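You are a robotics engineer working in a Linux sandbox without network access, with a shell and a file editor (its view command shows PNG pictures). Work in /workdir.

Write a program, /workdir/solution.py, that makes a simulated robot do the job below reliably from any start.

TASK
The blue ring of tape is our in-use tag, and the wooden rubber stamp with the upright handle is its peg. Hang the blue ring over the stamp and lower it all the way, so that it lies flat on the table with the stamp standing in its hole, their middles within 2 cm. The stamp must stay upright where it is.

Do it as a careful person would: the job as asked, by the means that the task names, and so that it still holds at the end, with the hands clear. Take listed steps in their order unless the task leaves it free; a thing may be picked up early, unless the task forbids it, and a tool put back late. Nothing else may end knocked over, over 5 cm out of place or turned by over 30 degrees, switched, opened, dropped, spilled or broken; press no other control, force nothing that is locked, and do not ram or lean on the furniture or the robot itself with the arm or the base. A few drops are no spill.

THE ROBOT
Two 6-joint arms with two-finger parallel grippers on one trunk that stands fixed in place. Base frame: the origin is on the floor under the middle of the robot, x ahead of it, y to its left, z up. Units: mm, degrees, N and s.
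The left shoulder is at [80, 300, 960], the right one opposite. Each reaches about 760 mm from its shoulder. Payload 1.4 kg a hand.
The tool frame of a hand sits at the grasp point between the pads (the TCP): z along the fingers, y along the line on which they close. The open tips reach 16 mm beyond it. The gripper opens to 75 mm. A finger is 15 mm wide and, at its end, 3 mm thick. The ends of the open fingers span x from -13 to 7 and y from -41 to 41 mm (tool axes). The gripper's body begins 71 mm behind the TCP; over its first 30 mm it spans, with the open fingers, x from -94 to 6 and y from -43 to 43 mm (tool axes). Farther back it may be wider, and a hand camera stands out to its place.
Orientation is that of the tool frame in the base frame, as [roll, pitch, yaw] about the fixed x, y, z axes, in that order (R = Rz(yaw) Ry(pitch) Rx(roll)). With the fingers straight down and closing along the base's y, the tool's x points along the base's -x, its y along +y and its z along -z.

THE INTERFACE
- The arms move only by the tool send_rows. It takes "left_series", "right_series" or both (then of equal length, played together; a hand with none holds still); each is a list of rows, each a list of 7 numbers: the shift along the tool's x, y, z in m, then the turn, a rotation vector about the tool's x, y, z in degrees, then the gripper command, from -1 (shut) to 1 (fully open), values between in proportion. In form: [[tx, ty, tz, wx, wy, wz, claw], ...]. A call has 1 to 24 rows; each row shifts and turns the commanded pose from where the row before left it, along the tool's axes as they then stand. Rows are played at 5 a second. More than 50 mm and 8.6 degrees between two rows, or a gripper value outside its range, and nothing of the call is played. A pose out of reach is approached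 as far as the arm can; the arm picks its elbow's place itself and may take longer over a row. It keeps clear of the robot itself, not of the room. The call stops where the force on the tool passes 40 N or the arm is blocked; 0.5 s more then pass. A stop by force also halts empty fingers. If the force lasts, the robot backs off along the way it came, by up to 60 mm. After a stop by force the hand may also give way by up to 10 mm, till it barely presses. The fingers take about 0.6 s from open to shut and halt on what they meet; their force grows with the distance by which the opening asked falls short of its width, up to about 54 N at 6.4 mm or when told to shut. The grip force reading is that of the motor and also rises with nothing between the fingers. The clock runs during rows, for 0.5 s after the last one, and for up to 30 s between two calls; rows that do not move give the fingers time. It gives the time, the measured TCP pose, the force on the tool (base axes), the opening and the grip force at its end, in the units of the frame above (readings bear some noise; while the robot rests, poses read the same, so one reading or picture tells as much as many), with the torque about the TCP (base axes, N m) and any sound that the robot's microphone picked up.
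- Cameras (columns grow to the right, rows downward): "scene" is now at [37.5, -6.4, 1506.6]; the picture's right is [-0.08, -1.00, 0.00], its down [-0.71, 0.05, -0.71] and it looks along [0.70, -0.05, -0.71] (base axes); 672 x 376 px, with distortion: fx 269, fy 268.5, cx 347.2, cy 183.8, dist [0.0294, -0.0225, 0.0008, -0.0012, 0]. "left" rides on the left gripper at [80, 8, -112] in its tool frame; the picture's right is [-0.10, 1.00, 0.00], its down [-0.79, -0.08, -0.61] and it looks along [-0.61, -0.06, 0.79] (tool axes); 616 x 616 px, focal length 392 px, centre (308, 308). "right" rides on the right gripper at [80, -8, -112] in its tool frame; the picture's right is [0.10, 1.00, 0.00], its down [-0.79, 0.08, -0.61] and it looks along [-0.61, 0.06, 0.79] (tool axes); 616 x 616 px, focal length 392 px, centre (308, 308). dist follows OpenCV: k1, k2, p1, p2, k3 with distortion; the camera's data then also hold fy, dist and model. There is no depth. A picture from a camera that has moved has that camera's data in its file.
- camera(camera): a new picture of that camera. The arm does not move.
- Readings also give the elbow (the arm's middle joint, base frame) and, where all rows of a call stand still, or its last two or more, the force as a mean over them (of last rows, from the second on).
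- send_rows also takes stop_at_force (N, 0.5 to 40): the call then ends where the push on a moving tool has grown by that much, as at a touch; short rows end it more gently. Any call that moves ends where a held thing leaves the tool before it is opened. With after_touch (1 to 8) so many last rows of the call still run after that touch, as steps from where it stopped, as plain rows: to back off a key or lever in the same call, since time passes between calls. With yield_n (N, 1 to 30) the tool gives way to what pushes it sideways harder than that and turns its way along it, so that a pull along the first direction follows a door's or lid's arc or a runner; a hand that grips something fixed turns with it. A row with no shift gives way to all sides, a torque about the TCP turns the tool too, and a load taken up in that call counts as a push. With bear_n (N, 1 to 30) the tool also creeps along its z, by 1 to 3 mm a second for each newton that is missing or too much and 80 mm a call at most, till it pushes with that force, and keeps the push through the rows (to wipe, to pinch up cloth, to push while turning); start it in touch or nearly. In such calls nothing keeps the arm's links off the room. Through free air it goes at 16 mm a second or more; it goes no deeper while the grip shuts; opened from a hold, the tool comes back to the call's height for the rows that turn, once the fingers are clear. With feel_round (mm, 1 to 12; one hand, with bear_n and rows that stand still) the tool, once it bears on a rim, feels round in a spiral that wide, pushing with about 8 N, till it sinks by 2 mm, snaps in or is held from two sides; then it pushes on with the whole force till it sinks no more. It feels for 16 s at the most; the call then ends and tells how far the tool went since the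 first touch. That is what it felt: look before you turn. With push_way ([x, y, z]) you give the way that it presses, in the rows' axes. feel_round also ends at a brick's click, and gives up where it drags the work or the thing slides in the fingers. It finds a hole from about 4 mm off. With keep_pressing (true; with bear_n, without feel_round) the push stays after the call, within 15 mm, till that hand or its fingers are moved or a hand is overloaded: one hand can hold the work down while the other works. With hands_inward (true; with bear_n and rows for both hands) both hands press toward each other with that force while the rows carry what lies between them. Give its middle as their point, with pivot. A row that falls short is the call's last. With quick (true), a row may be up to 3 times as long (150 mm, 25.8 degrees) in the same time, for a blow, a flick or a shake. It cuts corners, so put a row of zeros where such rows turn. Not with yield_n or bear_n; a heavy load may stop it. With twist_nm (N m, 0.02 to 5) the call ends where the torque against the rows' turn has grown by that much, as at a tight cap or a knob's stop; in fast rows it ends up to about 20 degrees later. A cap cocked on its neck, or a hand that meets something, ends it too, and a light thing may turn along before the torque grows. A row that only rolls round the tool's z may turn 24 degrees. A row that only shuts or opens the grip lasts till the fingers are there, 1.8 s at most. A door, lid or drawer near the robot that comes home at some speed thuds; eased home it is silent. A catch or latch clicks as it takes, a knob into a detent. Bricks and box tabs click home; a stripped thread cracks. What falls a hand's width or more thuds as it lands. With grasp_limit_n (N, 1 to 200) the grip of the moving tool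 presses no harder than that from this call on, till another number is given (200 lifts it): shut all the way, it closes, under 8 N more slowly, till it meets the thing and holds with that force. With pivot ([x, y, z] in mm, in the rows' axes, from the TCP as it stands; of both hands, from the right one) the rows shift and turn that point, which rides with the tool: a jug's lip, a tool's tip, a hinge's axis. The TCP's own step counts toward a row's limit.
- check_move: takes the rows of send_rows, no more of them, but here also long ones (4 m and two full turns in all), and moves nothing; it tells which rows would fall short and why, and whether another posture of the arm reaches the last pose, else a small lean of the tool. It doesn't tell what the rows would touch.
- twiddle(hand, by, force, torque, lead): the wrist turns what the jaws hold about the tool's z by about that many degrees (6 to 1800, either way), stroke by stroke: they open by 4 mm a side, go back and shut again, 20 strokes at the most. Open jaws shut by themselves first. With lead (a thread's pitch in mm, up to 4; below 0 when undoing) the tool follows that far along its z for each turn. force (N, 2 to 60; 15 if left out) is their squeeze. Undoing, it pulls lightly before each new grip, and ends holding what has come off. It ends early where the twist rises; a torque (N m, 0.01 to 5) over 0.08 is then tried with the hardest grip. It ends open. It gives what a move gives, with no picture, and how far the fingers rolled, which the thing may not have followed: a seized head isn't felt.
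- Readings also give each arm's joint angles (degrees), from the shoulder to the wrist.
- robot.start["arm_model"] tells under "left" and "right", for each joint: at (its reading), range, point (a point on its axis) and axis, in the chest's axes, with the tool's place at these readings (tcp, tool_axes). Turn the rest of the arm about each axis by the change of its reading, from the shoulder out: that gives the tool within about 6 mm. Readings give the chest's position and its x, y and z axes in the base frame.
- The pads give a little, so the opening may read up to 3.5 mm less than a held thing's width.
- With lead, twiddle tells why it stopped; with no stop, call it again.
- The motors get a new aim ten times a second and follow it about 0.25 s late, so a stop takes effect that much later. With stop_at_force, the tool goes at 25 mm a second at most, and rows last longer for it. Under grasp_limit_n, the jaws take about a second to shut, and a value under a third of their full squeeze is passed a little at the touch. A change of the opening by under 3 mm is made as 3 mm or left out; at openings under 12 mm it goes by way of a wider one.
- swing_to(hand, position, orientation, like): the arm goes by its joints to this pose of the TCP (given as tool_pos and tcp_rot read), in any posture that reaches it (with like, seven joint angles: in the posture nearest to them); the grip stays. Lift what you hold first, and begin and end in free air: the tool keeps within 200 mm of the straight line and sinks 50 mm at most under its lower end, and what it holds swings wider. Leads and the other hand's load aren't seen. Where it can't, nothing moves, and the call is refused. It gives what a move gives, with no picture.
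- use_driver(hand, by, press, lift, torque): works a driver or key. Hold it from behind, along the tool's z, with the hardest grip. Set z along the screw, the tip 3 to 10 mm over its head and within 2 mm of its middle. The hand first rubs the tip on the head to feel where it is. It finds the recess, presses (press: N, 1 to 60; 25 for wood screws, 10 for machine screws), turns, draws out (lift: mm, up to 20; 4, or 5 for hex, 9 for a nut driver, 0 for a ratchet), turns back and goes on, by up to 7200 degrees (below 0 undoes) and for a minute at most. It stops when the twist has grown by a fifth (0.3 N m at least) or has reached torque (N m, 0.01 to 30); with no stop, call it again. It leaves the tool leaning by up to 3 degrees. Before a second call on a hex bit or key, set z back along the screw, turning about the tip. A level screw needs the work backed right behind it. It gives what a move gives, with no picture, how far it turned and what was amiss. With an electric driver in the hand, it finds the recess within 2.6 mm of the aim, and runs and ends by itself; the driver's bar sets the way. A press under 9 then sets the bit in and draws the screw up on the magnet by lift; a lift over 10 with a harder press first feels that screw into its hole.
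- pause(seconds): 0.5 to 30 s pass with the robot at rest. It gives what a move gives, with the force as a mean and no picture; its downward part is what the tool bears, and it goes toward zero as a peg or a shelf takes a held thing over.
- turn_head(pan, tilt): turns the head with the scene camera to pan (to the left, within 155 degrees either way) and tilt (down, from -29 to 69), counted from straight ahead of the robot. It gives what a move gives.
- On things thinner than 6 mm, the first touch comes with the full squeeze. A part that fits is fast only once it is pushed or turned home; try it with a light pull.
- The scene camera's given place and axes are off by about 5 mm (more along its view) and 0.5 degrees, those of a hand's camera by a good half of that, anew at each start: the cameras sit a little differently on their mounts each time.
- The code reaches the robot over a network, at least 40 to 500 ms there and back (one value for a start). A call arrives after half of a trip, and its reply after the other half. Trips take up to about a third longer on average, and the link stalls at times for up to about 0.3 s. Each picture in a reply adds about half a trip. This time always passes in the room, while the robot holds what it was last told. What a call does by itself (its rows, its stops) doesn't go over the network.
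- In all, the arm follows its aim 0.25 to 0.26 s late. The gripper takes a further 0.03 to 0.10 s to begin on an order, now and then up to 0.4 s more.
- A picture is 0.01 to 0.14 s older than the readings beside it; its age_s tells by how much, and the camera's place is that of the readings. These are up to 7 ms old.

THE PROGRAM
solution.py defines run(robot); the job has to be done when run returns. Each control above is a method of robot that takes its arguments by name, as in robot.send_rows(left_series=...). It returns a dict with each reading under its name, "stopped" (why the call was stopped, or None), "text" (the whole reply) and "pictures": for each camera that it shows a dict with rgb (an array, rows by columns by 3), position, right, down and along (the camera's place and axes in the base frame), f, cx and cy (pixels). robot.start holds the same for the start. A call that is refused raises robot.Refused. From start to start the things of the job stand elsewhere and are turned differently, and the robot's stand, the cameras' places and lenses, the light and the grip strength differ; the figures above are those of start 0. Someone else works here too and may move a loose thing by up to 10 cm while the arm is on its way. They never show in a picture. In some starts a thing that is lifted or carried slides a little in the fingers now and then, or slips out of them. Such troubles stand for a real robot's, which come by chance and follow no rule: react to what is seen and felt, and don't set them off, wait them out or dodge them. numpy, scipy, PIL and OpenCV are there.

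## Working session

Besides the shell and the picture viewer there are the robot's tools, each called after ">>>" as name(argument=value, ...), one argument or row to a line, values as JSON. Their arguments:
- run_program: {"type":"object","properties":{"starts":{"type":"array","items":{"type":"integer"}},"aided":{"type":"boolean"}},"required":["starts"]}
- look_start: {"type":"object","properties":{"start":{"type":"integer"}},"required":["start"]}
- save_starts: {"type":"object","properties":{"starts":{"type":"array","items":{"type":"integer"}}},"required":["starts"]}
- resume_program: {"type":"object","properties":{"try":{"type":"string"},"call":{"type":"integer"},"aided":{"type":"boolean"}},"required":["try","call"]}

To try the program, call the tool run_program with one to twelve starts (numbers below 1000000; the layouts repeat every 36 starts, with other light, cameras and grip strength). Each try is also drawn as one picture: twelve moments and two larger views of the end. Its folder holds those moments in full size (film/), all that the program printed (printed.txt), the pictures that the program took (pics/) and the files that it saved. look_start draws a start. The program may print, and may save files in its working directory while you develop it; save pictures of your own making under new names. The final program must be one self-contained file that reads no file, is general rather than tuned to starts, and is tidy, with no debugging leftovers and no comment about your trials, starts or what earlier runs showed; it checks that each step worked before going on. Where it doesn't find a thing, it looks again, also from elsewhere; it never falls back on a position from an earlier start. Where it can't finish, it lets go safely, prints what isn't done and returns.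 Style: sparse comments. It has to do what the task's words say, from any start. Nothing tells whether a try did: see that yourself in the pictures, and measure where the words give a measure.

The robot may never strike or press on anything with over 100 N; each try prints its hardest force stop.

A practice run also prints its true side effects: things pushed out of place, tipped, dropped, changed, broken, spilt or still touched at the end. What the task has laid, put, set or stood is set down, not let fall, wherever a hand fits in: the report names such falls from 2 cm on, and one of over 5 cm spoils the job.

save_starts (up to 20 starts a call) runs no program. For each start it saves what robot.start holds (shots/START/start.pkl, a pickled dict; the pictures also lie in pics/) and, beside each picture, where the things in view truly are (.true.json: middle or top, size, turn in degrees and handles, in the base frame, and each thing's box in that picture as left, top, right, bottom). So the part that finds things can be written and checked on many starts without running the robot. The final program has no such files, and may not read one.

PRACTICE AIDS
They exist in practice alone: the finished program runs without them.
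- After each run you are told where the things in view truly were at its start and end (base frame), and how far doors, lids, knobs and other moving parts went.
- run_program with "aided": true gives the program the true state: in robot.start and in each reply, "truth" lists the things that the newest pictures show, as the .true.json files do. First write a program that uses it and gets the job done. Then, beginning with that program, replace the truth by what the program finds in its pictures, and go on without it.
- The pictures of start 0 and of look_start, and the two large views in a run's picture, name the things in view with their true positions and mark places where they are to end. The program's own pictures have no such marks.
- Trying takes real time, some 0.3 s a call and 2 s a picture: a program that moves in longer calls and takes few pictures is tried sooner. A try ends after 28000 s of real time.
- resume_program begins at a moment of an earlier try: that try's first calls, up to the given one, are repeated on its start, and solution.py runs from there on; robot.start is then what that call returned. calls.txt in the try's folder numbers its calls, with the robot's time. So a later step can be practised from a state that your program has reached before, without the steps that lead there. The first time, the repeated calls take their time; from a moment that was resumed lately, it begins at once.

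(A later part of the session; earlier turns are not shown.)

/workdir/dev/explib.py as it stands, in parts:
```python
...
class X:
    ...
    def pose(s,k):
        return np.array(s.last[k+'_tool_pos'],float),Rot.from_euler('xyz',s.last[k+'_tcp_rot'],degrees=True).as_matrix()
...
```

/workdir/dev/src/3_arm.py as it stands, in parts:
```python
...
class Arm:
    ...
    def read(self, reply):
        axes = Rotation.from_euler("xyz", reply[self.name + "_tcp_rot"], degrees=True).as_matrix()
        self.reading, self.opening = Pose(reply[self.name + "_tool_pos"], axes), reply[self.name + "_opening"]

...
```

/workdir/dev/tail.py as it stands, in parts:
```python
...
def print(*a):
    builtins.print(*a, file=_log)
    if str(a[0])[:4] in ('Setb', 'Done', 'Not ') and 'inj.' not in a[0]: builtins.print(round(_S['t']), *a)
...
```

```bash
cd /workdir/dev; cat > sb.sh <<'E'
#!/bin/bash
# sb.sh RUNDIR N : the N lines before each real setback
grep -B$2 -P "Setback: (?!inj)" ../runs/$1/log.txt | sed -E 's/\[rubb.*//; s/ bias \[[^]]*\] \[[^]]*\]//; s/ +/ /g; s/the commanded pose.*//' | cut -c1-170
E
chmod +x sb.sh; ./sb.sh 016_start189 9; echo; grep -E "<< (pick|plan)|Setback" ../runs/016_start189/log.txt | uniq | cut -c1-120
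```

```text
 86.7 r n1 at [585.1 -85.7 927.7] h32 t0.6 sl85 o46.9 F [5.8, 3.9, 2.5] 
 88.0 r n2 at [585.2 -86.1 921.1] h32 t0.4 sl89 o46.9 F [-2.7, -1.5, 0.6] 
 89.3 r n2 at [588.1 -89.1 903.8] h32 t0.4 sl94 o46.9 F [-0.4, 0.5, 2.3] 
 90.7 r n2 at [587.5 -88.9 892.4] h32 t0.2 sl97 o46.9 F [0.2, 1.5, 1.5] 
 M9 blue ring [587.1 -89. 891.1] d[-0.2 -0.3 -0.8] tilt [0.1 0. ] h-1 q0.99/238 0.0s [mask [577.0, -87.0, 912.0] t0] 
 93.5 r n4 at [587.9 -88.2 892.1] h33 t0.4 sl97 o18.8 F [0.9, 1.2, 1.9] 
 94.6 r n1 at [586.9 -88.5 892.3] h33 t0.3 sl93 o18.8 F [-4.1, -0.6, -1.2] 
 96.0 r n2 at [582. -90.9 899.4] h33 t2.3 sl87 o18.8 F [3.1, 1.9, -3.3] 
 98.3 r n3 at [589. -86.8 923.9] h33 t0.5 sl82 o0.0 F [-0.5, 0.5, -1.2] stopped in row 3 (right hand): the held thing left the tool; 
Setback: the ring slipped out of the fingers.
--
 154.8 l n2 at [581.3 -90.9 901.9] h-52 t2.1 sl11 o18.5 F [-12.4, 10.6, -3.2] 
 156.1 l n2 at [582.2 -90.9 900.7] h-52 t1.0 sl8 o18.5 F [-7.0, 6.4, -1.4] 
 157.2 l n1 at [582.4 -90.6 900.4] h-52 t0.7 sl8 o18.5 F [-7.4, 6.3, -1.0] 
>> let_go 157.2
 159.7 l n4 at [583. -90.1 900.8] h-52 t0.8 sl8 o26.5 F [0.3, -0.5, 0.2] 
 160.8 l n1 at [583. -89.7 905.8] h-52 t0.6 sl4 o26.5 F [5.0, -3.3, 1.5] 
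 162.1 l n2 at [582.5 -89.7 917.4] h-52 t0.9 sl3 o26.5 F [-4.8, 4.1, -1.5] 
 163.5 l n2 at [583.9 -89.8 923.8] h-52 t1.5 sl3 o26.5 F [-2.1, 0.8, -0.3] 
 165.0 l n3 at [562.6 -91.4 943.3] h-52 t0.8 sl6 o26.5 F [7.0, -6.0, 2.6] 
Setback: the ring did not come up squarely.
--
 207.8 l n2 at [584.5 -93.5 952.8] h-52 t1.8 sl11 o47.5 F [11.1, -9.0, 3.1] 
 209.2 l n2 at [583.5 -91.5 936.5] h-52 t1.0 sl15 o47.5 F [10.6, -8.8, 3.5] 
 210.5 l n2 at [582.4 -90.8 923.4] h-52 t0.4 sl18 o47.5 F [0.4, 0.7, -1.0] 
 211.9 l n2 at [583.9 -90.8 911.5] h-52 t0.3 sl21 o47.5 F [6.7, -4.9, 1.3] 
 213.0 l n1 at [582.5 -89.2 899.9] h-52 t0.4 sl24 o47.5 F [-5.4, 3.7, -1.8] 
 M18 blue ring [584.2 -88.6 902.5] d[0.5 1.1 0.7] tilt [0. 0.1] h-2 q0.98/229 0.0s [mask [580.0, -86.0, 912.0] t0] 
 215.6 l n4 at [581.6 -87.9 900.5] h-52 t0.7 sl24 o19.0 F [-2.5, 1.9, 0.3] 
 217.1 l n1 at [579.8 -86. 907.4] h-52 t1.2 sl20 o19.0 F [8.5, -6.5, 0.5] 
 219.2 l n2 at [582.9 -89.6 923. ] h-52 t0.1 sl17 o0.0 F [1.1, -1.6, 0.0] stopped in row 2 (left hand): the held thing left the tool; 
Setback: the ring slipped out of the fingers.
--
 309.2 r n1 at [585.8 -90.6 913.5] h27 t0.3 sl83 o46.8 F [-3.5, 0.0, 0.9] 
 310.5 r n2 at [588.3 -91.4 902.5] h27 t0.2 sl86 o46.8 F [-1.3, -1.1, 1.4] 
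 311.8 r n2 at [590.3 -95.3 891.9] h27 t0.4 sl91 o46.8 F [3.5, 2.9, 2.4] 
 312.9 r n1 at [589.2 -93.8 889.4] h27 t0.1 sl92 o46.8 F [4.8, 1.9, 3.6] 
 M27 blue ring [587.8 -93.3 891.3] d[-0.7 0.5 0.3] tilt [ 0.1 -0. ] h-1 q0.99/239 0.0s [mask [578.0, -91.0, 912.0] t0] 
 315.6 r n4 at [589.4 -93.6 888.9] h27 t0.2 sl92 o19.5 F [1.5, 0.2, 2.6] 
 316.7 r n1 at [588.5 -94.5 889.6] h27 t0.2 sl89 o19.5 F [0.7, 0.4, -1.7] 
 318.0 r n2 at [583. -96. 897.4] h27 t2.5 sl82 o19.5 F [-1.4, -0.9, -3.1] 
 319.8 r n3 at [589.5 -94.3 917.3] h27 t0.1 sl81 o0.0 F [0.1, 0.0, -2.6] stopped in row 3 (right hand): the held thing left the tool; 
Setback: the ring slipped out of the fingers.
--
 471.5 r n2 at [ 584.6 -108.3 897.2] h21 t2.0 sl84 o19.5 F [2.0, 1.4, -1.4] 
 473.0 r n3 at [ 588.9 -106.2 916.2] h21 t0.5 sl79 o19.5 F [2.1, 1.4, -4.1] 
 M43 blue ring [ 589.7 -105.4 918.1] d[ 0.7 -0.3 0.4] tilt [-2.9 -0.2] h-3 q0.99/211 0.0s [mask [579.0, -103.0, 939.0] t3] 
<< pick right grip [-4.8 45.7 20.5] [ 0.7 -44.7 -0.3] skew [-0.1 -2.1 0.1]
>> hang 473.0
 474.8 r n1 at [ 589.3 -104.3 927.8] h21 t3.0 sl75 o19.5 F [-5.0, -2.7, -5.1] 
 476.1 r n2 at [ 590.9 -105.5 938.3] h21 t3.0 sl70 o19.5 F [-0.8, -0.8, -3.9] 
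 477.2 r n1 at [ 590.3 -106. 947.7] h21 t3.1 sl66 o19.5 F [-0.2, -0.1, -3.3] 
 478.7 r n2 at [ 594.3 -103.3 1010.1] h21 t4.9 sl40 o0.0 F [-2.0, -1.2, -1.9] stopped in row 2 (right hand): the held thing left the tool; 
Setback: the ring slipped out of the fingers.

<< plan right [-5.  46.5 21.5] [  0. -48.   0.] 
<< pick right grip [-4.1 46.5 20.4] [  0.5 -47.9  -0.2] skew [ 0.3 -1.7 -0.3]
Setback: inj.
<< plan right [-5.  46.5 21.5] [  0. -48.   0.] 
Setback: the ring slipped out of the fingers.
<< plan left [ -5.  -46.5  21.5] [  0. -48.   0.] 
Setback: the ring did not come up squarely.
<< plan left [ -5.  -46.5  21.5] [  0. -48.   0.] 
Setback: the ring slipped out of the fingers.
<< plan right [-5.  46.5 21.5] [  0. -48.   0.] 
<< pick right grip [-3.5 46.3 19.1] [  0.6 -48.3  -0.3] skew [-0.1 -2.  -0. ]
Setback: inj.
<< plan right [-5.  46.5 21.5] [  0. -48.   0.] 
Setback: the ring slipped out of the fingers.
<< plan left [ -5.  -46.5  21.5] [  0. -48.   0.] 
<< pick left grip [ -9.  -44.7  26. ] [ -0.5 -48.    0.2] skew [-1.7  1.   1.7]
Setback: inj.
<< plan right [-5.  46.5 21.5] [  0. -48.   0.] 
<< pick right grip [-3.4 46.3 20.3] [  0.6 -47.7  -0.3] skew [-0.2 -2.1  0.1]
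Setback: inj.
<< plan right [-5.  46.5 21.5] [  0. -48.   0.] 
<< pick right grip [-4.8 45.7 20.5] [  0.7 -44.7  -0.3] skew [-0.1 -2.1  0.1]
Setback: the ring slipped out of the fingers.
<< plan right [-5.  46.5 21.5] [  0. -48.   0.] 
<< pick right grip [-5.4 46.1 22.5] [  0.  -47.8   0. ] skew [ 0.4 -1.3 -0.5]
```

```bash
cd /workdir/dev; for s in 181 187 192 201 210; do echo == $s; grep -P "^ M|<< pick|Setback|>> hang" ../runs/016_start$s/log.txt | grep -B4 -P "cannot be|squarely|get round" | sed -E 's/\[rubb.*//; s/ +/ /g' | cut -c1-170; done
```

```text
== 181
 M7 blue ring [ 438.2 -246. 907.9] d[-0.4 0.2 0.1] tilt [0. 0.] h0 q1.00/238 0.0s [mask [440.0, -249.0, 912.0] t0] 
 M8 blue ring [ 439.7 -244.7 922.9] d[ 1. 0.8 -14.2] tilt [-1.9 -0.9] h0 q1.00/245 1.0s [mask [441.0, -247.0, 926.0] t2] 
<< pick right grip [-4.6 46. 35.2] [ -0.1 -42.9 0. ] skew [ 0.2 2.4 -0.2]
>> hang 78.7
Setback: the ring cannot be hung as it now sits in the fingers.
== 187
 M14 blue ring [608.4 -70.4 917.7] d[-0.7 -0.3 -1.2] tilt [0.1 0.1] h0 q0.97/242 0.0s [mask [609.0, -74.0, 912.0] t0] 
 M15 blue ring [609.4 -71.3 930.9] d[ 1.2 -1.3 -14.3] tilt [-0.3 -0.3] h-1 q1.00/239 0.9s [mask [609.0, -75.0, 924.0] t0] 
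<< pick right grip [-4.5 48. 36.7] [ 0.3 -47.5 -0.2] skew [0.2 4.2 0.1]
>> hang 136.4
Setback: the ring cannot be hung as it now sits in the fingers.
== 192
 M33 blue ring [611.2 -32.3 897.5] d[-0.7 0.5 0.2] tilt [0.1 0. ] h0 q0.98/233 0.0s [mask [605.0, -36.0, 912.0] t0] 
 M34 blue ring [614.3 -25.6 925.7] d[ 1.9 5.8 -6.1] tilt [ -3.2 -10.8] h3 q0.90/255 1.1s [mask [607.0, -31.0, 939.0] t11] 
<< pick right grip [-7.5 46.6 24.4] [ -1.2 -33.7 0.5] skew [-0.2 -1.8 0.3]
>> hang 277.9
Setback: the ring cannot be hung as it now sits in the fingers.
== 201
 M2 stamp [411.1 534.6 892.2] d[-0.1 -1.5 0.4] tilt [-0.1 -0.3] h-44 q0.93/249 0.7s [mask [495.0, 438.0, 912.0] t0] 
 M3 blue ring [495.6 435.2 892.6] d[-1.5 0.8 0.8] tilt [-0.1 -0.2] h-1 q0.99/259 0.0s [mask [495.0, 438.0, 912.0] t0] 
 M4 blue ring [495.2 435.5 892.3] d[-0.3 0.6 -0.1] tilt [ 0. -0.] h-1 q0.97/238 0.0s [mask [495.0, 438.0, 912.0] t0] 
 M5 blue ring [497.4 431.2 903.2] d[ 0.9 -3.6 -20.4] tilt [2.3 7. ] h1 q0.94/263 0.9s [mask [497.0, 436.0, 923.0] t7] 
Setback: the ring did not come up squarely.
--
 M29 blue ring [488.1 419.3 892.2] d[-0.3 0.6 -0.1] tilt [0.1 0. ] h-2 q0.97/236 0.0s [mask [488.0, 423.0, 912.0] t0] 
 M30 blue ring [493.2 416.8 906.2] d[ 5.6 -2.2 -14.9] tilt [-4.5 1.4] h-2 q0.94/265 1.1s [mask [491.0, 422.0, 926.0] t5] 
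<< pick left grip [ -7.1 -44.4 34.9] [ 2.6 -41.1 -1.1] skew [ 0.1 -2.2 -0. ]
>> hang 208.1
Setback: the ring cannot be hung as it now sits in the fingers.
== 210
 M2 stamp [556.5 87.7 911.1] d[ 2.1 5. -0.7] tilt [ 0. -0.5] h-93 q0.96/253 0.7s [mask [482.0, -18.0, 912.0] t0] 
 M3 blue ring [465.7 -73.7 915.9] d[ -8.6 -42.6 4.1] tilt [0.1 0.3] h-14 q0.99/314 0.2s [mask [469.0, -71.0, 913.0] t0] 
 M4 blue ring [ 447.6 -113.1 915.1] d[-18.3 -39.7 -0.9] tilt [0.5 0.1] h-27 q0.96/253 0.1s [mask [456.0, -100.0, 912.0] t0] 
 M5 blue ring [ 420.9 -147.7 915. ] d[-26.9 -34.7 -0.2] tilt [0.3 0.1] h-43 q0.94/244 0.1s [mask [431.0, -134.0, 913.0] t0] 
Setback: the fingers did not get round the ring's wall.
--
 M18 blue ring [ 411.7 -149.7 918.2] d[ 1.9 0.7 -0.9] tilt [ 0. -0.1] h-1 q0.98/233 0.0s [mask [417.0, -137.0, 912.0] t0] 
 M19 blue ring [ 409.8 -153.9 930.9] d[ -1.3 -4.9 -13.6] tilt [-0.6 0.6] h-2 q0.93/257 0.9s [mask [415.0, -141.0, 923.0] t1] 
<< pick left grip [ -9.4 -44.1 34. ] [ 0. -43.6 -0. ] skew [-0.1 3.3 0.1]
>> hang 194.9
Setback: the ring cannot be hung as it now sits in the fingers.
--
 M23 blue ring [ 409.4 -153.6 918.3] d[ 0.8 0.4 -1. ] tilt [ 0. -0.1] h-1 q0.97/234 0.0s [mask [415.0, -141.0, 912.0] t0] 
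 M24 blue ring [ 410.9 -160.6 927.2] d[ 2. -8.7 -14.6] tilt [-0.3 -0.2] h-2 q0.91/271 1.0s [mask [416.0, -148.0, 921.0] t0] 
<< pick left grip [-13.1 -42.8 35.2] [ -0.1 -43.8 0. ] skew [-0.1 3.4 0.1]
>> hang 245.5
Setback: the ring cannot be hung as it now sits in the fingers.
```

```bash
cd /workdir/dev; awk '/Setback/{n=NR} {a[NR]=$0} END{for(i=n;i<=NR;i++)print a[i]}' ../runs/016_start187/log.txt | sed -E 's/\[mask \[[56][0-9.]+, 2[0-9][0-9].*//; s/ bias \[[^]]*\] \[[^]]*\]//; s/ +/ /g' | cut -c1-200 | awk '/>> hang/{p=1} p' 
```

```text
>> hang 228.8
 230.6 r n3 at [ 626.6 -71.2 1043.7] h37 t2.1 sl24 o16.6 F [-9.5, -3.8, -6.7] 
 232.4 r n5 at [ 602.1 36.1 1026.3] h57 t1.1 sl3 o16.3 F [-9.9, -5.9, -4.5] 
 233.5 r n1 at [ 598.4 39.2 1012.3] h58 t1.1 sl3 o16.1 F [-6.0, -2.9, -3.0] 
 234.5 r n1 at [ 601. 42. 1021.6] h58 t0.6 sl3 o16.1 F [-0.6, -1.5, -3.3] 
 M26 blue ring [ 601.7 43.3 1020.1] d[ 0.7 1.3 -1.5] tilt [-1.5 -2. ] h58 q0.98/214 0.0s [mask [593.0, 29.0, 1007.0] t3] [rubb [611.0, 49.0, 939.0] t0 y-90.0] 
 M27 stamp [620.4 61.2 925.3] d[9. 4.5 9. ] tilt [-0.9 0.6] h-90 q0.96/158 0.1s [mask [593.0, 29.0, 1007.0] t3] [rubb [611.0, 49.0, 939.0] t0 y-90.0] 
 236.3 r n2 at [ 606. 53. 1017.6] h59 t3.7 sl4 o16.1 F [-6.3, -4.3, -2.3] 
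 237.4 r n2 at [616.7 61.4 991.1] h58 t3.4 sl3 o16.1 F [-9.7, -7.1, -4.7] 
 238.6 r n1 at [614.9 62.4 981.5] h58 t2.1 sl3 o16.1 F [-12.9, -9.9, -5.6] 
 239.6 r n1 at [ 622.3 66.6 1000.1] h58 t5.7 sl3 o16.1 F [1.2, 0.4, -2.9] 
 240.6 r n1 at [616.6 62.6 994.7] h58 t3.9 sl3 o16.1 F [9.1, 5.6, 1.0] 
 M28 blue ring [616.1 62.2 992.8] d[-0.5 -0.3 -1.9] tilt [-3.2 -1.9] h58 q0.99/218 0.0s [mask [610.0, 49.0, 981.0] t4] [rubb [611.0, 49.0, 939.0] t0 y-90.0] 
 M29 stamp [616.4 61.6 924.6] d[-2.2 -0.8 0.2] tilt [-0.1 -0.1] h-91 q0.95/154 0.0s [mask [610.0, 49.0, 981.0] t4] [rubb [611.0, 49.0, 939.0] t0 y-90.0] 
 242.1 r n1 at [615.5 61.3 997.5] h58 t3.8 sl3 o16.1 F [-7.4, -4.8, -3.5] 
 243.3 r n2 at [615.1 62.4 970.8] h58 t1.4 sl4 o16.1 F [8.8, 6.8, 0.5] 
 M30 blue ring [614. 62. 969.1] d[-1.1 -0.3 -1.8] tilt [-0.9 -0.7] h58 q0.96/191 0.0s [mask [608.0, 49.0, 959.0] t1] [rubb [611.0, 49.0, 939.0] t0 y-90.0] 
 M31 stamp [616.4 62.4 922.8] d[ 0.2 0.9 -1.7] tilt [ 0.3 -0.2] h-90 q0.92/152 0.0s [mask [608.0, 49.0, 959.0] t1] [rubb [611.0, 49.0, 939.0] t0 y-90.0] 
 244.7 r n1 at [615.3 62.9 970.4] h58 t1.5 sl4 o16.1 F [-10.1, -7.1, -3.8] 
 245.9 r n2 at [614.9 63. 954.4] h58 t0.1 sl4 o16.1 F [7.5, 4.4, 0.2] 
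 246.9 r n1 at [613.8 61.6 947.6] h58 t0.8 sl4 o16.1 F [2.9, 2.7, 0.1] 
 248.0 r n1 at [617.2 63.1 965.2] h58 t1.3 sl3 o16.1 F [-10.7, -7.5, -3.6] 
 249.1 r n2 at [613.5 61.8 944.1] h58 t1.3 sl3 o16.1 F [5.1, 3.3, 0.6] 
 250.4 r n2 at [613.4 60.2 938.5] h58 t2.0 sl3 o16.1 F [-2.8, -0.6, -4.5] 
 251.7 r n3 at [619. 66.7 958.5] h58 t1.4 sl4 o16.1 F [8.6, 5.0, 0.1] 
 M32 blue ring [621.2 67.7 966.5] d[2.2 1. 8. ] tilt [-2.3 -1.6] h59 q0.99/175 1.0s [mask [613.0, 53.0, 954.0] t3] [rubb [611.0, 49.0, 939.0] t0 y-90.0] 
 M33 stamp [619.5 63.4 924.8] d[2.7 1.3 1.7] tilt [-0.1 0. ] h-90 q0.96/144 0.0s [mask [613.0, 53.0, 954.0] t3] [rubb [611.0, 49.0, 939.0] t0 y-90.0] 
 254.3 r n1 at [615.4 64.5 963.9] h58 t1.2 sl3 o16.1 F [-18.6, -12.2, -7.3] 
 255.5 r n2 at [621.6 67.2 961.8] h58 t2.3 sl3 o16.1 F [6.3, 3.4, -0.3] 
 256.7 r n2 at [617.1 64.1 950.8] h58 t0.4 sl4 o16.1 F [9.2, 6.5, 1.2] 
 257.6 r n1 at [614.9 62.1 951.9] h58 t0.4 sl3 o16.1 F [-13.8, -9.0, -7.4] 
 258.6 r n1 at [621.6 65.4 964.1] h58 t2.3 sl4 o16.1 F [-10.4, -7.0, -5.5] 
 259.8 r n2 at [616.3 63.2 954.4] h58 t0.4 sl3 o16.1 F [-1.6, -1.6, -3.4] 
 M34 blue ring [616.4 61. 950.1] d[ 0.1 -2.2 -4.3] tilt [0.1 0.2] h59 q0.97/182 0.9s [mask [606.0, 48.0, 940.0] t0] [rubb [611.0, 49.0, 939.0] t0 y-90.0] 
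 M35 stamp [621.2 61.7 922.7] d[ 1.8 -1.7 -2. ] tilt [0. 0.3] h-91 q0.94/90 0.0s [mask [606.0, 48.0, 940.0] t0] [rubb [611.0, 49.0, 939.0] t0 y-90.0] 
 262.1 r n1 at [622. 63.9 946.9] h58 t1.2 sl3 o16.1 F [9.8, 5.7, -0.8] 
 263.1 r n1 at [620.8 63.4 949.4] h58 t1.2 sl4 o16.1 F [-0.4, 0.0, -3.5] 
 264.1 r n1 at [617.6 61.2 960.2] h58 t1.1 sl3 o16.1 F [-15.2, -10.0, -7.8] 
 265.3 r n2 at [622.1 64.2 957.8] h58 t2.0 sl4 o16.1 F [-1.6, -0.8, -0.8] 
 266.3 r n1 at [619.4 62.1 944.1] h58 t0.3 sl4 o16.1 F [9.2, 5.5, -1.0] 
 M36 blue ring [618.8 64.2 944.8] d[-0.7 2.2 0.7] tilt [-0.5 -0.2] h58 q0.96/185 0.0s [mask [611.0, 50.0, 934.0] t0] [rubb [611.0, 49.0, 939.0] t0 y-90.0] 
 M37 stamp [619. 63.1 922.8] d[-2.3 1.2 0.2] tilt [-0.3 -0. ] h-91 q0.96/69 0.0s [mask [611.0, 50.0, 934.0] t0] [rubb [611.0, 49.0, 939.0] t0 y-90.0] 
 267.8 r n1 at [617.9 64.8 939.4] h58 t0.0 sl6 o16.1 F [-0.8, -1.7, -1.4] 
 268.7 r n1 at [616.9 63.5 932.8] h58 t0.3 sl9 o16.1 F [13.1, 8.2, 1.9] 
 M38 blue ring [620.9 65.9 942.3] d[4. 2.4 9.5] tilt [-1.1 -0.7] h57 q0.93/178 1.9s [mask [617.0, 54.0, 934.0] t1] [rubb [612.0, 51.0, 939.0] t0 y-89.0] 
 272.0 r n1 at [623.9 67.4 951.6] h58 t3.5 sl11 o16.1 F [12.4, 7.3, 3.9] 
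 273.8 r n4 at [622.8 67.1 949.6] h58 t3.2 sl11 o16.1 F [-2.6, -1.6, 2.8] 
 274.8 r n1 at [618.3 64.1 960.3] h58 t1.9 sl4 o16.1 F [-11.8, -8.0, -3.9] 
 M39 blue ring [613.6 61. 948.1] d[ -4.7 -3.1 -12.3] tilt [0.1 0.2] h59 q0.99/188 1.0s [mask [605.0, 47.0, 926.0] t2] [rubb [610.0, 48.0, 939.0] t0 y-87.0] 
 277.1 r n1 at [615.6 62.1 940.3] h58 t0.9 sl3 o16.1 F [-7.6, -6.0, -1.9] 
 278.3 r n2 at [615.1 61.4 930.6] h58 t1.8 sl4 o16.1 F [-7.3, -5.1, -4.0] 
 279.9 r n4 at [614.7 62.1 945.9] h58 t0.6 sl3 o15.9 F [-8.5, -4.9, -4.7] 
 280.8 r n1 at [619.4 65.9 954.2] h58 t1.3 sl3 o15.9 F [-12.5, -8.5, -7.8] 
 281.8 r n1 at [621.8 67.3 961.5] h58 t2.5 sl4 o15.9 F [6.4, 5.1, 0.5] 
 M40 blue ring [623.2 67.8 961.1] d[ 1.4 0.5 -0.4] tilt [-3.4 -4.1] h58 q0.87/190 0.0s [mask [615.0, 54.0, 949.0] t5] [rubb [609.0, 46.0, 939.0] t0 y-86.0] 
 M41 stamp [616.2 59.2 924.1] d[-2.6 -3.9 1.4] tilt [ 0.2 -0.3] h-87 q0.95/136 0.0s [mask [615.0, 54.0, 949.0] t5] [rubb [609.0, 46.0, 939.0] t0 y-86.0] 
 283.3 r n1 at [618.3 63.6 964.6] h58 t4.3 sl3 o15.9 F [-0.1, -0.3, -3.2] 
 284.5 r n2 at [614.7 58.3 961.4] h58 t2.8 sl3 o15.9 F [-0.5, -1.8, -2.2] 
 285.5 r n1 at [614.7 59.4 949.8] h58 t2.0 sl3 o15.9 F [9.0, 5.2, 1.1] 
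 286.6 r n2 at [616.8 61.1 963.9] h58 t3.6 sl4 o15.9 F [7.4, 4.5, -0.3] 
 287.6 r n1 at [614.9 59.4 964.8] h58 t3.3 sl4 o15.9 F [8.1, 4.6, -0.5] 
 288.6 r n1 at [614.3 59.1 953. ] h58 t2.3 sl4 o15.9 F [5.4, 2.3, 0.8] 
 M42 blue ring [614.6 60.9 955.7] d[0.3 1.7 2.7] tilt [-2.2 -1.4] h58 q0.93/181 0.0s [mask [608.0, 47.0, 946.0] t3] [rubb [609.0, 46.0, 939.0] t0 y-86.0] 
 M43 stamp [614.7 59.1 922.2] d[-1.7 0.2 -2.2] tilt [0.1 0.1] h-87 q0.94/108 0.0s [mask [608.0, 47.0, 946.0] t3] [rubb [609.0, 46.0, 939.0] t0 y-86.0] 
 290.0 r n1 at [614. 61. 966.4] h58 t3.5 sl3 o15.9 F [-7.5, -5.3, -3.2] 
 291.3 r n2 at [613.6 60. 953.9] h58 t2.2 sl4 o15.9 F [-7.4, -5.9, -2.5] 
 M44 blue ring [614. 60.3 955.2] d[0.4 0.3 1.3] tilt [-2.1 -1.3] h58 q0.92/179 0.0s [mask [606.0, 46.0, 946.0] t3] [rubb [609.0, 46.0, 939.0] t0 y-86.0] 
 M45 stamp [616.2 59.9 921.7] d[ 1.4 0.7 -0.6] tilt [ 0.1 -0. ] h-87 q0.97/103 0.0s [mask [606.0, 46.0, 946.0] t3] [rubb [609.0, 46.0, 939.0] t0 y-86.0] 
 292.8 r n1 at [613.5 60.4 950.6] h58 t2.1 sl4 o15.9 F [-7.5, -5.5, -2.6] 
 294.0 r n2 at [614.8 59.5 940.1] h58 t1.3 sl4 o15.9 F [3.2, 1.9, 0.0] 
 294.9 r n1 at [616.2 60.9 922.8] h58 t0.4 sl4 o15.9 F [4.5, 2.7, -0.7] 
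 296.1 r n2 at [610.3 57.4 926.4] h58 t0.9 sl3 o15.9 F [-16.2, -10.7, -7.2] 
 297.3 r n2 at [612.1 58.6 927. ] h58 t0.4 sl3 o15.9 F [-13.5, -8.3, -8.1] 
 298.4 r n2 at [620.5 65.1 942.7] h58 t3.0 sl4 o15.9 F [-3.3, -2.0, -2.9] 
 299.6 r n2 at [615.9 61.2 949.5] h58 t2.3 sl3 o15.9 F [0.1, -0.1, -0.9] 
 M46 blue ring [616. 60. 948.] d[ 0.1 -1.1 -1.5] tilt [-1.9 -1.4] h58 q0.90/187 0.0s [mask [606.0, 47.0, 938.0] t2] [rubb [609.0, 46.0, 939.0] t0 y-80.0] 
 301.0 r n1 at [611.7 58.2 943.2] h58 t1.1 sl3 o15.9 F [-8.8, -6.7, -5.6] 
 302.2 r n2 at [618.3 63.4 950.7] h58 t3.4 sl4 o15.9 F [-0.6, -0.4, -2.0] 
 303.5 r n1 at [615.7 60.7 971.4] h58 t4.7 sl4 o15.6 F [-9.6, -5.5, -3.4] 
 304.9 r n3 at [611.1 57.3 931.7] h58 t0.1 sl3 o15.6 F [-12.3, -8.6, -6.0] 
 306.5 r n4 at [614.4 60.6 938.5] h58 t1.4 sl4 o15.6 F [-6.7, -5.2, -5.8] 
 M47 blue ring [614.4 61.8 938.5] d[-0.1 1.2 -0.1] tilt [-2.1 -2.4] h58 q0.92/191 0.0s [mask [605.0, 46.0, 927.0] t3] [rubb [608.0, 45.0, 939.0] t0 y-80.0] 
 M48 stamp [617.5 59.8 923.9] d[ 1.2 -0.1 2.2] tilt [-0.6 0.2] h-87 q0.86/51 0.0s [mask [605.0, 46.0, 927.0] t3] [rubb [608.0, 45.0, 939.0] t0 y-80.0] 
 307.9 r n1 at [616.9 63.3 956.5] h58 t5.2 sl4 o15.6 F [9.0, 5.3, 0.1] 
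 309.1 r n2 at [617.9 62.9 969.1] h58 t6.3 sl3 o15.6 F [-1.9, -0.6, -1.9] 
 310.5 r n3 at [614.9 60.2 956.8] h58 t4.5 sl4 o15.6 F [-8.5, -5.2, -2.3] 
 311.5 r n1 at [618. 62.3 960.4] h58 t5.4 sl4 o15.6 F [-7.1, -5.1, -2.1] 
 312.5 r n1 at [613.8 59. 938.4] h58 t2.6 sl4 o15.6 F [8.2, 5.0, 1.4] 
 313.9 r n3 at [611.7 57.7 947.4] h58 t2.7 sl3 o15.6 F [-11.9, -7.9, -7.2] 
 315.0 r n2 at [621.2 61.8 963.2] h57 t6.1 sl3 o15.6 F [-11.3, -7.0, -4.9] 
 M49 blue ring [620.4 63.1 963.1] d[-0.7 1.3 -0.1] tilt [-5.1 -3.2] h57 q0.90/183 0.0s [mask [611.0, 48.0, 952.0] t6] [rubb [608.0, 45.0, 939.0] t0 y-80.0] 
 M50 stamp [615.9 60. 923.2] d[-1.2 0. -0.1] tilt [ 0.6 -0.3] h-80 q0.94/133 0.0s [mask [611.0, 48.0, 952.0] t6] [rubb [608.0, 45.0, 939.0] t0 y-80.0] 
 316.5 r n1 at [617.8 63.2 966.1] h57 t6.2 sl4 o15.6 F [-6.5, -3.2, -3.7] 
 317.7 r n2 at [614.1 62.1 952.7] h58 t4.3 sl4 o15.6 F [7.0, 4.1, 0.0] 
 318.9 r n2 at [611.5 59.5 962.6] h58 t4.4 sl3 o15.6 F [-14.1, -8.9, -6.5] 
 319.9 r n1 at [617. 63.1 965.7] h58 t6.0 sl4 o15.6 F [-0.7, -1.1, -0.6] 
 321.1 r n2 at [617.4 62.8 956.3] h58 t5.3 sl4 o15.6 F [5.2, 3.3, 0.4] 
 322.1 r n1 at [613.2 59.9 949.4] h58 t3.8 sl4 o15.6 F [9.7, 6.5, -0.1] 
 M51 blue ring [614.1 58.8 949.5] d[ 0.9 -1.1 0. ] tilt [-3. -2.2] h58 q0.88/187 0.0s [mask [605.0, 48.0, 939.0] t4] [rubb [608.0, 45.0, 939.0] t0 y-80.0] 
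 M52 stamp [616.8 55.7 922.8] d[ 0.2 -4. -1. ] tilt [-0.6 -0.1] h-81 q0.90/80 0.0s [mask [605.0, 48.0, 939.0] t4] [rubb [608.0, 45.0, 939.0] t0 y-80.0] 
 323.7 r n2 at [614.1 55.7 955.3] h58 t3.5 sl3 o15.6 F [-2.1, -0.7, -2.2] 
 324.7 r n1 at [616.5 57.4 970. ] h58 t5.3 sl4 o15.6 F [-9.7, -5.7, -3.8] 
 326.2 r n3 at [615.6 55.1 956.3] h58 t3.7 sl4 o15.6 F [-9.0, -5.1, -2.5] 
 327.2 r n1 at [616.7 56. 953.2] h58 t3.7 sl4 o15.6 F [-0.9, 0.7, 0.3] 
 328.2 r n1 at [615.2 55.7 958.9] h58 t4.0 sl4 o15.6 F [-6.2, -4.4, -3.0] 
 M53 blue ring [615.6 56. 959.2] d[0.4 0.4 0.3] tilt [-3.5 -2. ] h58 q0.90/182 0.0s [mask [606.0, 43.0, 950.0] t5] [rubb [608.0, 45.0, 939.0] t0 y-80.0] 
 M54 stamp [616.6 57.5 921.7] d[ 0.4 1.8 -0.6] tilt [0.6 0.1] h-80 q0.96/113 0.0s [mask [606.0, 43.0, 950.0] t5] [rubb [608.0, 45.0, 939.0] t0 y-80.0] 
 329.6 r n1 at [615.1 57.4 953.1] h58 t4.0 sl4 o15.6 F [2.0, 1.6, 0.2] 
 330.6 r n1 at [612.5 56.7 940.6] h58 t2.4 sl3 o15.6 F [-18.3, -12.1, -9.1] 
 332.0 r n3 at [617.6 59.8 949.2] h58 t4.3 sl4 o15.6 F [10.1, 7.5, 0.8] 
 333.2 r n2 at [618.3 59.6 972. ] h58 t6.4 sl4 o15.6 F [-8.3, -4.9, -3.8] 
 334.6 r n3 at [615.1 57.8 958.4] h58 t4.6 sl4 o15.6 F [-0.3, -0.4, -2.6] 
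 M55 blue ring [615. 58.5 959.3] d[-0.1 0.7 0.8] tilt [-4.4 -2.9] h58 q0.89/182 0.0s [mask [607.0, 46.0, 950.0] t5] [rubb [607.0, 44.0, 939.0] t0 y-79.0] 
 M56 stamp [614.6 55.9 921.9] d[-2.7 -1.7 -0.3] tilt [0.1 0. ] h-79 q0.97/117 0.0s [mask [607.0, 46.0, 950.0] t5] [rubb [607.0, 44.0, 939.0] t0 y-79.0] 
 336.1 r n1 at [613.9 58.2 953.2] h58 t4.4 sl3 o15.6 F [4.1, 1.9, 0.3] 
 337.1 r n1 at [612.5 56.4 948.1] h58 t3.6 sl4 o15.6 F [7.7, 4.9, 0.1] 
 338.3 r n2 at [613.5 56.4 960.3] h58 t4.7 sl4 o15.6 F [7.3, 4.8, -0.2] 
 339.3 r n1 at [611.8 55.6 958. ] h58 t4.1 sl3 o15.6 F [-11.5, -7.3, -5.2] 
 340.3 r n1 at [613.9 56. 944.5] h58 t3.5 sl4 o15.6 F [9.0, 6.4, -1.1] 
 M57 blue ring [614.9 56.5 945.3] d[1. 0.4 0.8] tilt [-3.2 -2. ] h58 q0.89/182 0.0s [mask [606.0, 44.0, 937.0] t4] [rubb [607.0, 44.0, 939.0] t0 y-79.0] 
 M58 stamp [615.7 55.3 919.6] d[ 1. -0.6 -2.3] tilt [-0.5 -0. ] h-79 q0.88/59 0.0s [mask [606.0, 44.0, 937.0] t4] [rubb [607.0, 44.0, 939.0] t0 y-79.0] 
 341.8 r n1 at [616.8 59. 967.8] h58 t5.9 sl4 o15.6 F [-8.2, -5.1, -1.6] 
 343.8 r n6 at [612.3 55.2 926.4] h58 t1.3 sl3 o15.6 F [3.4, 2.9, 0.7] 
 344.9 r n2 at [611.3 54.3 924.9] h58 t1.0 sl3 o15.6 F [-12.3, -7.5, -4.0] 
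 346.1 r n2 at [615.3 57. 928.5] h58 t2.1 sl4 o15.6 F [-2.4, -1.0, -1.9] 
 347.1 r n1 at [614.1 56.2 928.2] h58 t1.7 sl3 o15.6 F [-7.4, -4.7, -4.5] 
 348.2 r n1 at [613. 55.8 933.4] h58 t2.0 sl3 o15.6 F [9.3, 6.1, -0.5] 
 M59 blue ring [612.8 55.8 932.3] d[-0.1 0. -1.1] tilt [-2.3 -2.5] h58 q0.92/195 0.0s [mask [603.0, 42.0, 923.0] t4] [rubb [606.0, 42.0, 939.0] t0 y-77.0] 
 349.6 r n1 at [614.7 56.6 932.9] h58 t3.9 sl4 o15.6 F [9.6, 5.9, 0.2] 
 350.8 r n2 at [611.9 54.4 914.1] h58 t1.8 sl4 o15.6 F [10.9, 7.0, 0.4] 
 351.8 r n1 at [616.2 56.6 926.8] h58 t3.7 sl4 o15.6 F [4.3, 3.2, 0.0] 
 352.9 r n2 at [615.9 56.7 928.6] h58 t3.8 sl3 o15.6 F [-9.3, -6.0, -3.1] 
 354.4 r n3 at [615.3 56.5 923.2] h58 t3.2 sl4 o15.6 F [7.8, 5.1, 4.1] 
 355.7 r n2 at [616.4 56.3 923.2] h58 t3.3 sl3 o15.6 F [6.3, 4.5, 6.5] 
 356.9 r n2 at [613.2 54.9 915.2] h58 t2.2 sl4 o15.6 F [8.0, 3.9, 5.1] 
 M60 blue ring [615.2 56.5 922. ] d[2. 1.6 6.8] tilt [-2.5 -1.2] h57 q0.94/185 1.0s [mask [608.0, 41.0, 915.0] t3] [rubb [606.0, 42.0, 939.0] t0 y-77.0] 
>> let_go 356.9
 360.5 r n4 at [616.9 57.9 930.1] h58 t3.8 sl4 o23.7 F [2.3, 0.9, 0.9] 
 361.5 r n1 at [614.6 57.8 927. ] h58 t3.3 sl4 o23.7 F [-5.1, -3.7, -2.1] 
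 362.9 r n3 at [616.1 57.3 926.8] h58 t3.2 sl3 o23.7 F [-4.0, -2.9, -3.0] 
 364.5 r n4 at [619.1 59.9 968.2] h58 t7.5 sl4 o23.7 F [6.7, 4.6, 0.3] 
 365.5 r n1 at [617.1 57.8 974.7] h58 t7.5 sl4 o23.7 F [-6.6, -5.2, -1.7] 
 366.7 r n2 at [593.4 55.5 980.2] h58 t5.2 sl11 o23.7 F [12.1, 8.4, 4.4] 
 367.6 r n1 at [ 596.5 60.8 1003.7] h58 t8.7 sl12 o23.7 F [3.4, 1.8, 1.2] 
<< hang skews [array([0., 0., 0.]), array([-0.8, 4.3, 1.3])]
>> examine 367.6
 368.7 r n1 at [ 597. 60.4 1041.5] h57 t11.5 sl4 o23.7 F [-4.9, -5.0, -1.9] 
 370.5 r n5 at [ 514.2 -6.1 1010. ] h33 t3.0 sl60 o46.7 F [4.0, 2.6, 0.8] 
 M61 blue ring [586.4 38.1 882.1] d[-28.9 -18.4 -39.9] tilt [4.5 0.6] h57 q0.92/304 0.2s [mask [605.0, 41.0, 912.0] t0] [rubb [608.0, 42.0, 939.0] t0 y-79.0] 
 372.0 r n1 at [ 516.7 -5.6 1034.1] h33 t3.4 sl49 o46.7 F [0.4, -0.9, -2.1] 
 373.2 r n2 at [ 500.9 -22.6 1017.7] h32 t1.2 sl62 o46.7 F [7.3, 4.6, 4.0] 
 M62 stamp [618.7 51.3 925.9] d[20.9 13. 37. ] tilt [-3.7 -2.4] h-81 q0.72/253 1.4s [mask [605.0, 41.0, 912.0] t0] [rubb [608.0, 42.0, 939.0] t0 y-79.0] 
<< examine done False apart 24.0 dz -37.0
>> survey 373.2
 383.5 r n34 at [ 233.4 -596. 1034. ] h-59 t1.0 sl178 o46.7 F [0.9, -2.7, 1.9] 
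<< survey [607.8 38.1 900. ] [618.7 51.3 900. ] -81 [mask [605.0, 41.0, 912.0] t0] [rubb [608.0, 42.0, 939.0] t0 y-79.0]
>> plan 383.5
<< plan left [ -5. -46.5 21.5] [ 0. -45. 0.] 
>> examine 383.5
 395.3 l n31 at [ 499.8 90.7 1029.6] h-25 t0.4 sl82 o46.9 F [-6.4, 3.0, -3.7] 
 M63 blue ring [605.5 37.2 902.6] d[-2.3 -0.9 2.6] tilt [1.2 3. ] h0 q0.94/304 0.0s [mask [605.0, 41.0, 912.0] t0] [rubb [608.0, 42.0, 939.0] t0 y-79.0] 
 396.8 l n1 at [ 509. 105.5 1029.1] h-23 t0.5 sl81 o46.9 F [-7.7, 2.3, -4.6] 
 M64 stamp [612.6 47.2 902.3] d[ -7. -11.1 0.1] tilt [-0.2 0.1] h-77 q0.98/173 0.7s [mask [605.0, 41.0, 912.0] t0] [rubb [608.0, 42.0, 939.0] t0 y-79.0] 
<< examine done True apart 4.5 dz -0.1
 405.4 l n30 at [ 232. 595.1 1028.6] h60 t0.5 sl178 o46.9 F [2.4, 3.3, 1.8] 
Done: the blue ring lies flat round the stamp.
```

```bash
cd /workdir/dev; python3 t_plan.py | cut -c1-110 | sort -t'|' -k2.15,2.19n | awk '{print}' | head -14; grep -E "<< (pick|plan|survey)|^ M2[2-7]" ../runs/016_start187/log.txt | sed -n '14,30p' | sed -E 's/\[mask.*//' | cut -c1-150; python3 - <<'E'
import glob,re,numpy as np
for d in sorted(glob.glob('/workdir/runs/01[2-6]*')):
    L=open(d+'/log.txt').read().splitlines(); phase=''; sl=[]; res=[]
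    for l in L:
        if l.startswith('>>'):
            if phase=='hang' and l.split()[1]=='let_go' and sl: res.append((sl[-1],int(np.median(sl)),len(sl)))
            phase=l.split()[1]; sl=[]
        m=re.search(r' sl(-?\d+) ',l)
        if m: sl.append(int(m[1]))
    if res and res[-1][1]<70: print(d[14:],int(d.split('start')[1])%36,res,end='; ')
E
```

```text
 0 r s+1 th45 d163 pick h  15 sl 114 c 0.0 lean  0 | place h  65 sl  56 c  0.6 best  0.6 gap50.3 lean 0 0 0 12
 1 r s+1 th45 d213 pick h  10 sl 172 c 0.0 lean  0 | place h  65 sl 159 c  0.5 best  0.4 gap50.4 lean 0 0 0 12
 2 r s+1 th45 d200 pick h  18 sl 166 c 0.0 lean  0 | place h  67 sl 164 c  0.3 best  0.3 gap51.2 lean 0 0 0 12
 3 r s+1 th45 d203 pick h  24 sl 167 c 0.0 lean  0 | place h  64 sl  88 c  0.2 best  0.2 gap49.6 lean 0 0 0 12
 4 r s+1 th45 d204 pick h  18 sl  74 c 0.0 lean  0 | place h  64 sl 131 c  0.4 best  0.4 gap49.5 lean 0 0 0 12
 5 r s+1 th45 d147 pick h  12 sl 145 c 0.0 lean  0 | place h  63 sl 106 c  0.7 best  0.4 gap48.9 lean 0 0 0 12
 6 r s+1 th48 d156 pick h  30 sl  42 c 0.6 lean  2 | place h  59 sl   6 c 10.3 best  0.9 gap46.2 lean 5 5 2 12
 7 r s+1 th48 d122 pick h  38 sl  83 c 0.6 lean  0 | place h  57 sl  21 c  5.1 best  0.9 gap45.3 lean 2 2 0 12
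 8 r s+1 th45 d239 pick h  24 sl  45 c 0.0 lean  2 | place h  67 sl  75 c  0.4 best  0.4 gap51.1 lean 0 0 0 12
 9 r s+1 th48 d127 pick h  32 sl 105 c 0.6 lean  0 | place h  63 sl  40 c  1.2 best  0.8 gap49.1 lean 0 0 0 12
10 r s+1 th45 d174 pick h  15 sl  82 c 0.0 lean  0 | place h  63 sl  85 c  0.5 best  0.5 gap49.0 lean 0 0 0 12
11 r s+1 th51 d198 pick h  13 sl  92 c 2.0 lean  0 | place h  59 sl  20 c  6.6 best  3.4 gap46.9 lean 2 2 0 12
12 r s+1 th45 d175 pick h  20 sl  99 c 0.0 lean  0 | place h  66 sl  50 c  0.4 best  0.4 gap50.8 lean 0 0 0 12
13 r s+1 th45 d194 pick h   9 sl  44 c 0.0 lean  2 | place h  63 sl  73 c  0.7 best  0.5 gap48.7 lean 0 0 0 12
<< plan right [-5.  46.5 21.5] [  0. -48.   0.] 
<< plan right [-5.  46.5 21.5] [  0. -48.   0.] 
<< pick right grip [-5.8 47.5 23.7] [  0.  -47.9  -0. ] skew [-0.1  4.1  0.5]
<< survey [624.9 -77.4 900. ] [616.7  47.6 900. ] -100 
<< plan right [-5.  46.5 21.5] [  0. -48.   0.] 
 M22 stamp  [611.4  56.7 916.3] d[-2.2  0.3  0.5] tilt [-0.1  0. ] h-90 q0.96/253 0.9s 
<< plan right [-5.  46.5 21.5] [  0. -48.   0.] 
 M23 blue ring  [622.4 -70.8 919.6] d[ 0.7 -2.3  3.8] tilt [-0.7  0.8] h2 q0.99/260 0.0s 
 M24 blue ring  [619.8 -68.4 917.4] d[-1.8  1.4 -1.3] tilt [0.1 0.1] h2 q0.94/250 0.0s 
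 M25 blue ring  [622.  -72.4 941.6] d[ 2.2 -4.1  0.2] tilt [ 0.5 -0. ] h2 q0.96/214 0.0s 
<< pick right grip [-4.8 47.4 22.1] [ -0.3 -48.3   0.2] skew [-0.1  4.1  0.6]
 M26 blue ring  [ 601.7   43.3 1020.1] d[ 0.7  1.3 -1.5] tilt [-1.5 -2. ] h58 q0.98/214 0.0s 
 M27 stamp  [620.4  61.2 925.3] d[9.  4.5 9. ] tilt [-0.9  0.6] h-90 q0.96/158 0.1s 
<< survey [607.8  38.1 900. ] [618.7  51.3 900. ] -81 
<< plan left [ -5.  -46.5  21.5] [  0. -45.   0.] 
012_start44 8 [(31, 18, 24)]; 012_start45 9 [(34, 16, 27)]; 012_start46 10 [(66, 49, 24)]; 012_start47 11 [(18, 6, 26)]; 012_start48 12 [(42, 30, 27)]; 012_start49 13 [(65, 50, 23)]; 012_start50 14 [(53, 34, 22)]; 012_start53 17 [(25, 13, 22)]; 013_start72 0 [(51, 36, 25)]; 013_start80 8 [(70, 56, 17)]; 013_start81 9 [(28, 17, 28)]; 013_start82 10 [(61, 49, 27)]; 013_start84 12 [(45, 32, 23)]; 013_start85 13 [(62, 49, 30)]; 013_start86 14 [(64, 50, 22)]; 014_start124 16 [(81, 63, 20)]; 014_start128 20 [(82, 67, 24)]; 014_start131 23 [(28, 15, 23)]; 014_start134 26 [(81, 69, 21)]; 014_start135 27 [(60, 48, 23)]; 014_start136 28 [(53, 36, 18)]; 015_start137 29 [(80, 68, 21)]; 015_start138 30 [(15, 4, 26)]; 015_start141 33 [(84, 63, 20)]; 015_start143 35 [(29, 18, 27)]; 015_start150 6 [(43, 29, 25)]; 015_start151 7 [(45, 30, 22)]; 015_start161 17 [(31, 23, 35)]; 016_start180 0 [(57, 43, 34)]; 016_start187 7 [(4, 4, 100)]; 016_start189 9 [(9, 4, 24)]; 016_start192 12 [(42, 28, 29)]; 016_start196 16 [(61, 43, 23)]; 016_start207 27 [(58, 46, 25)]; 016_start213 33 [(40, 29, 25)]; 
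```

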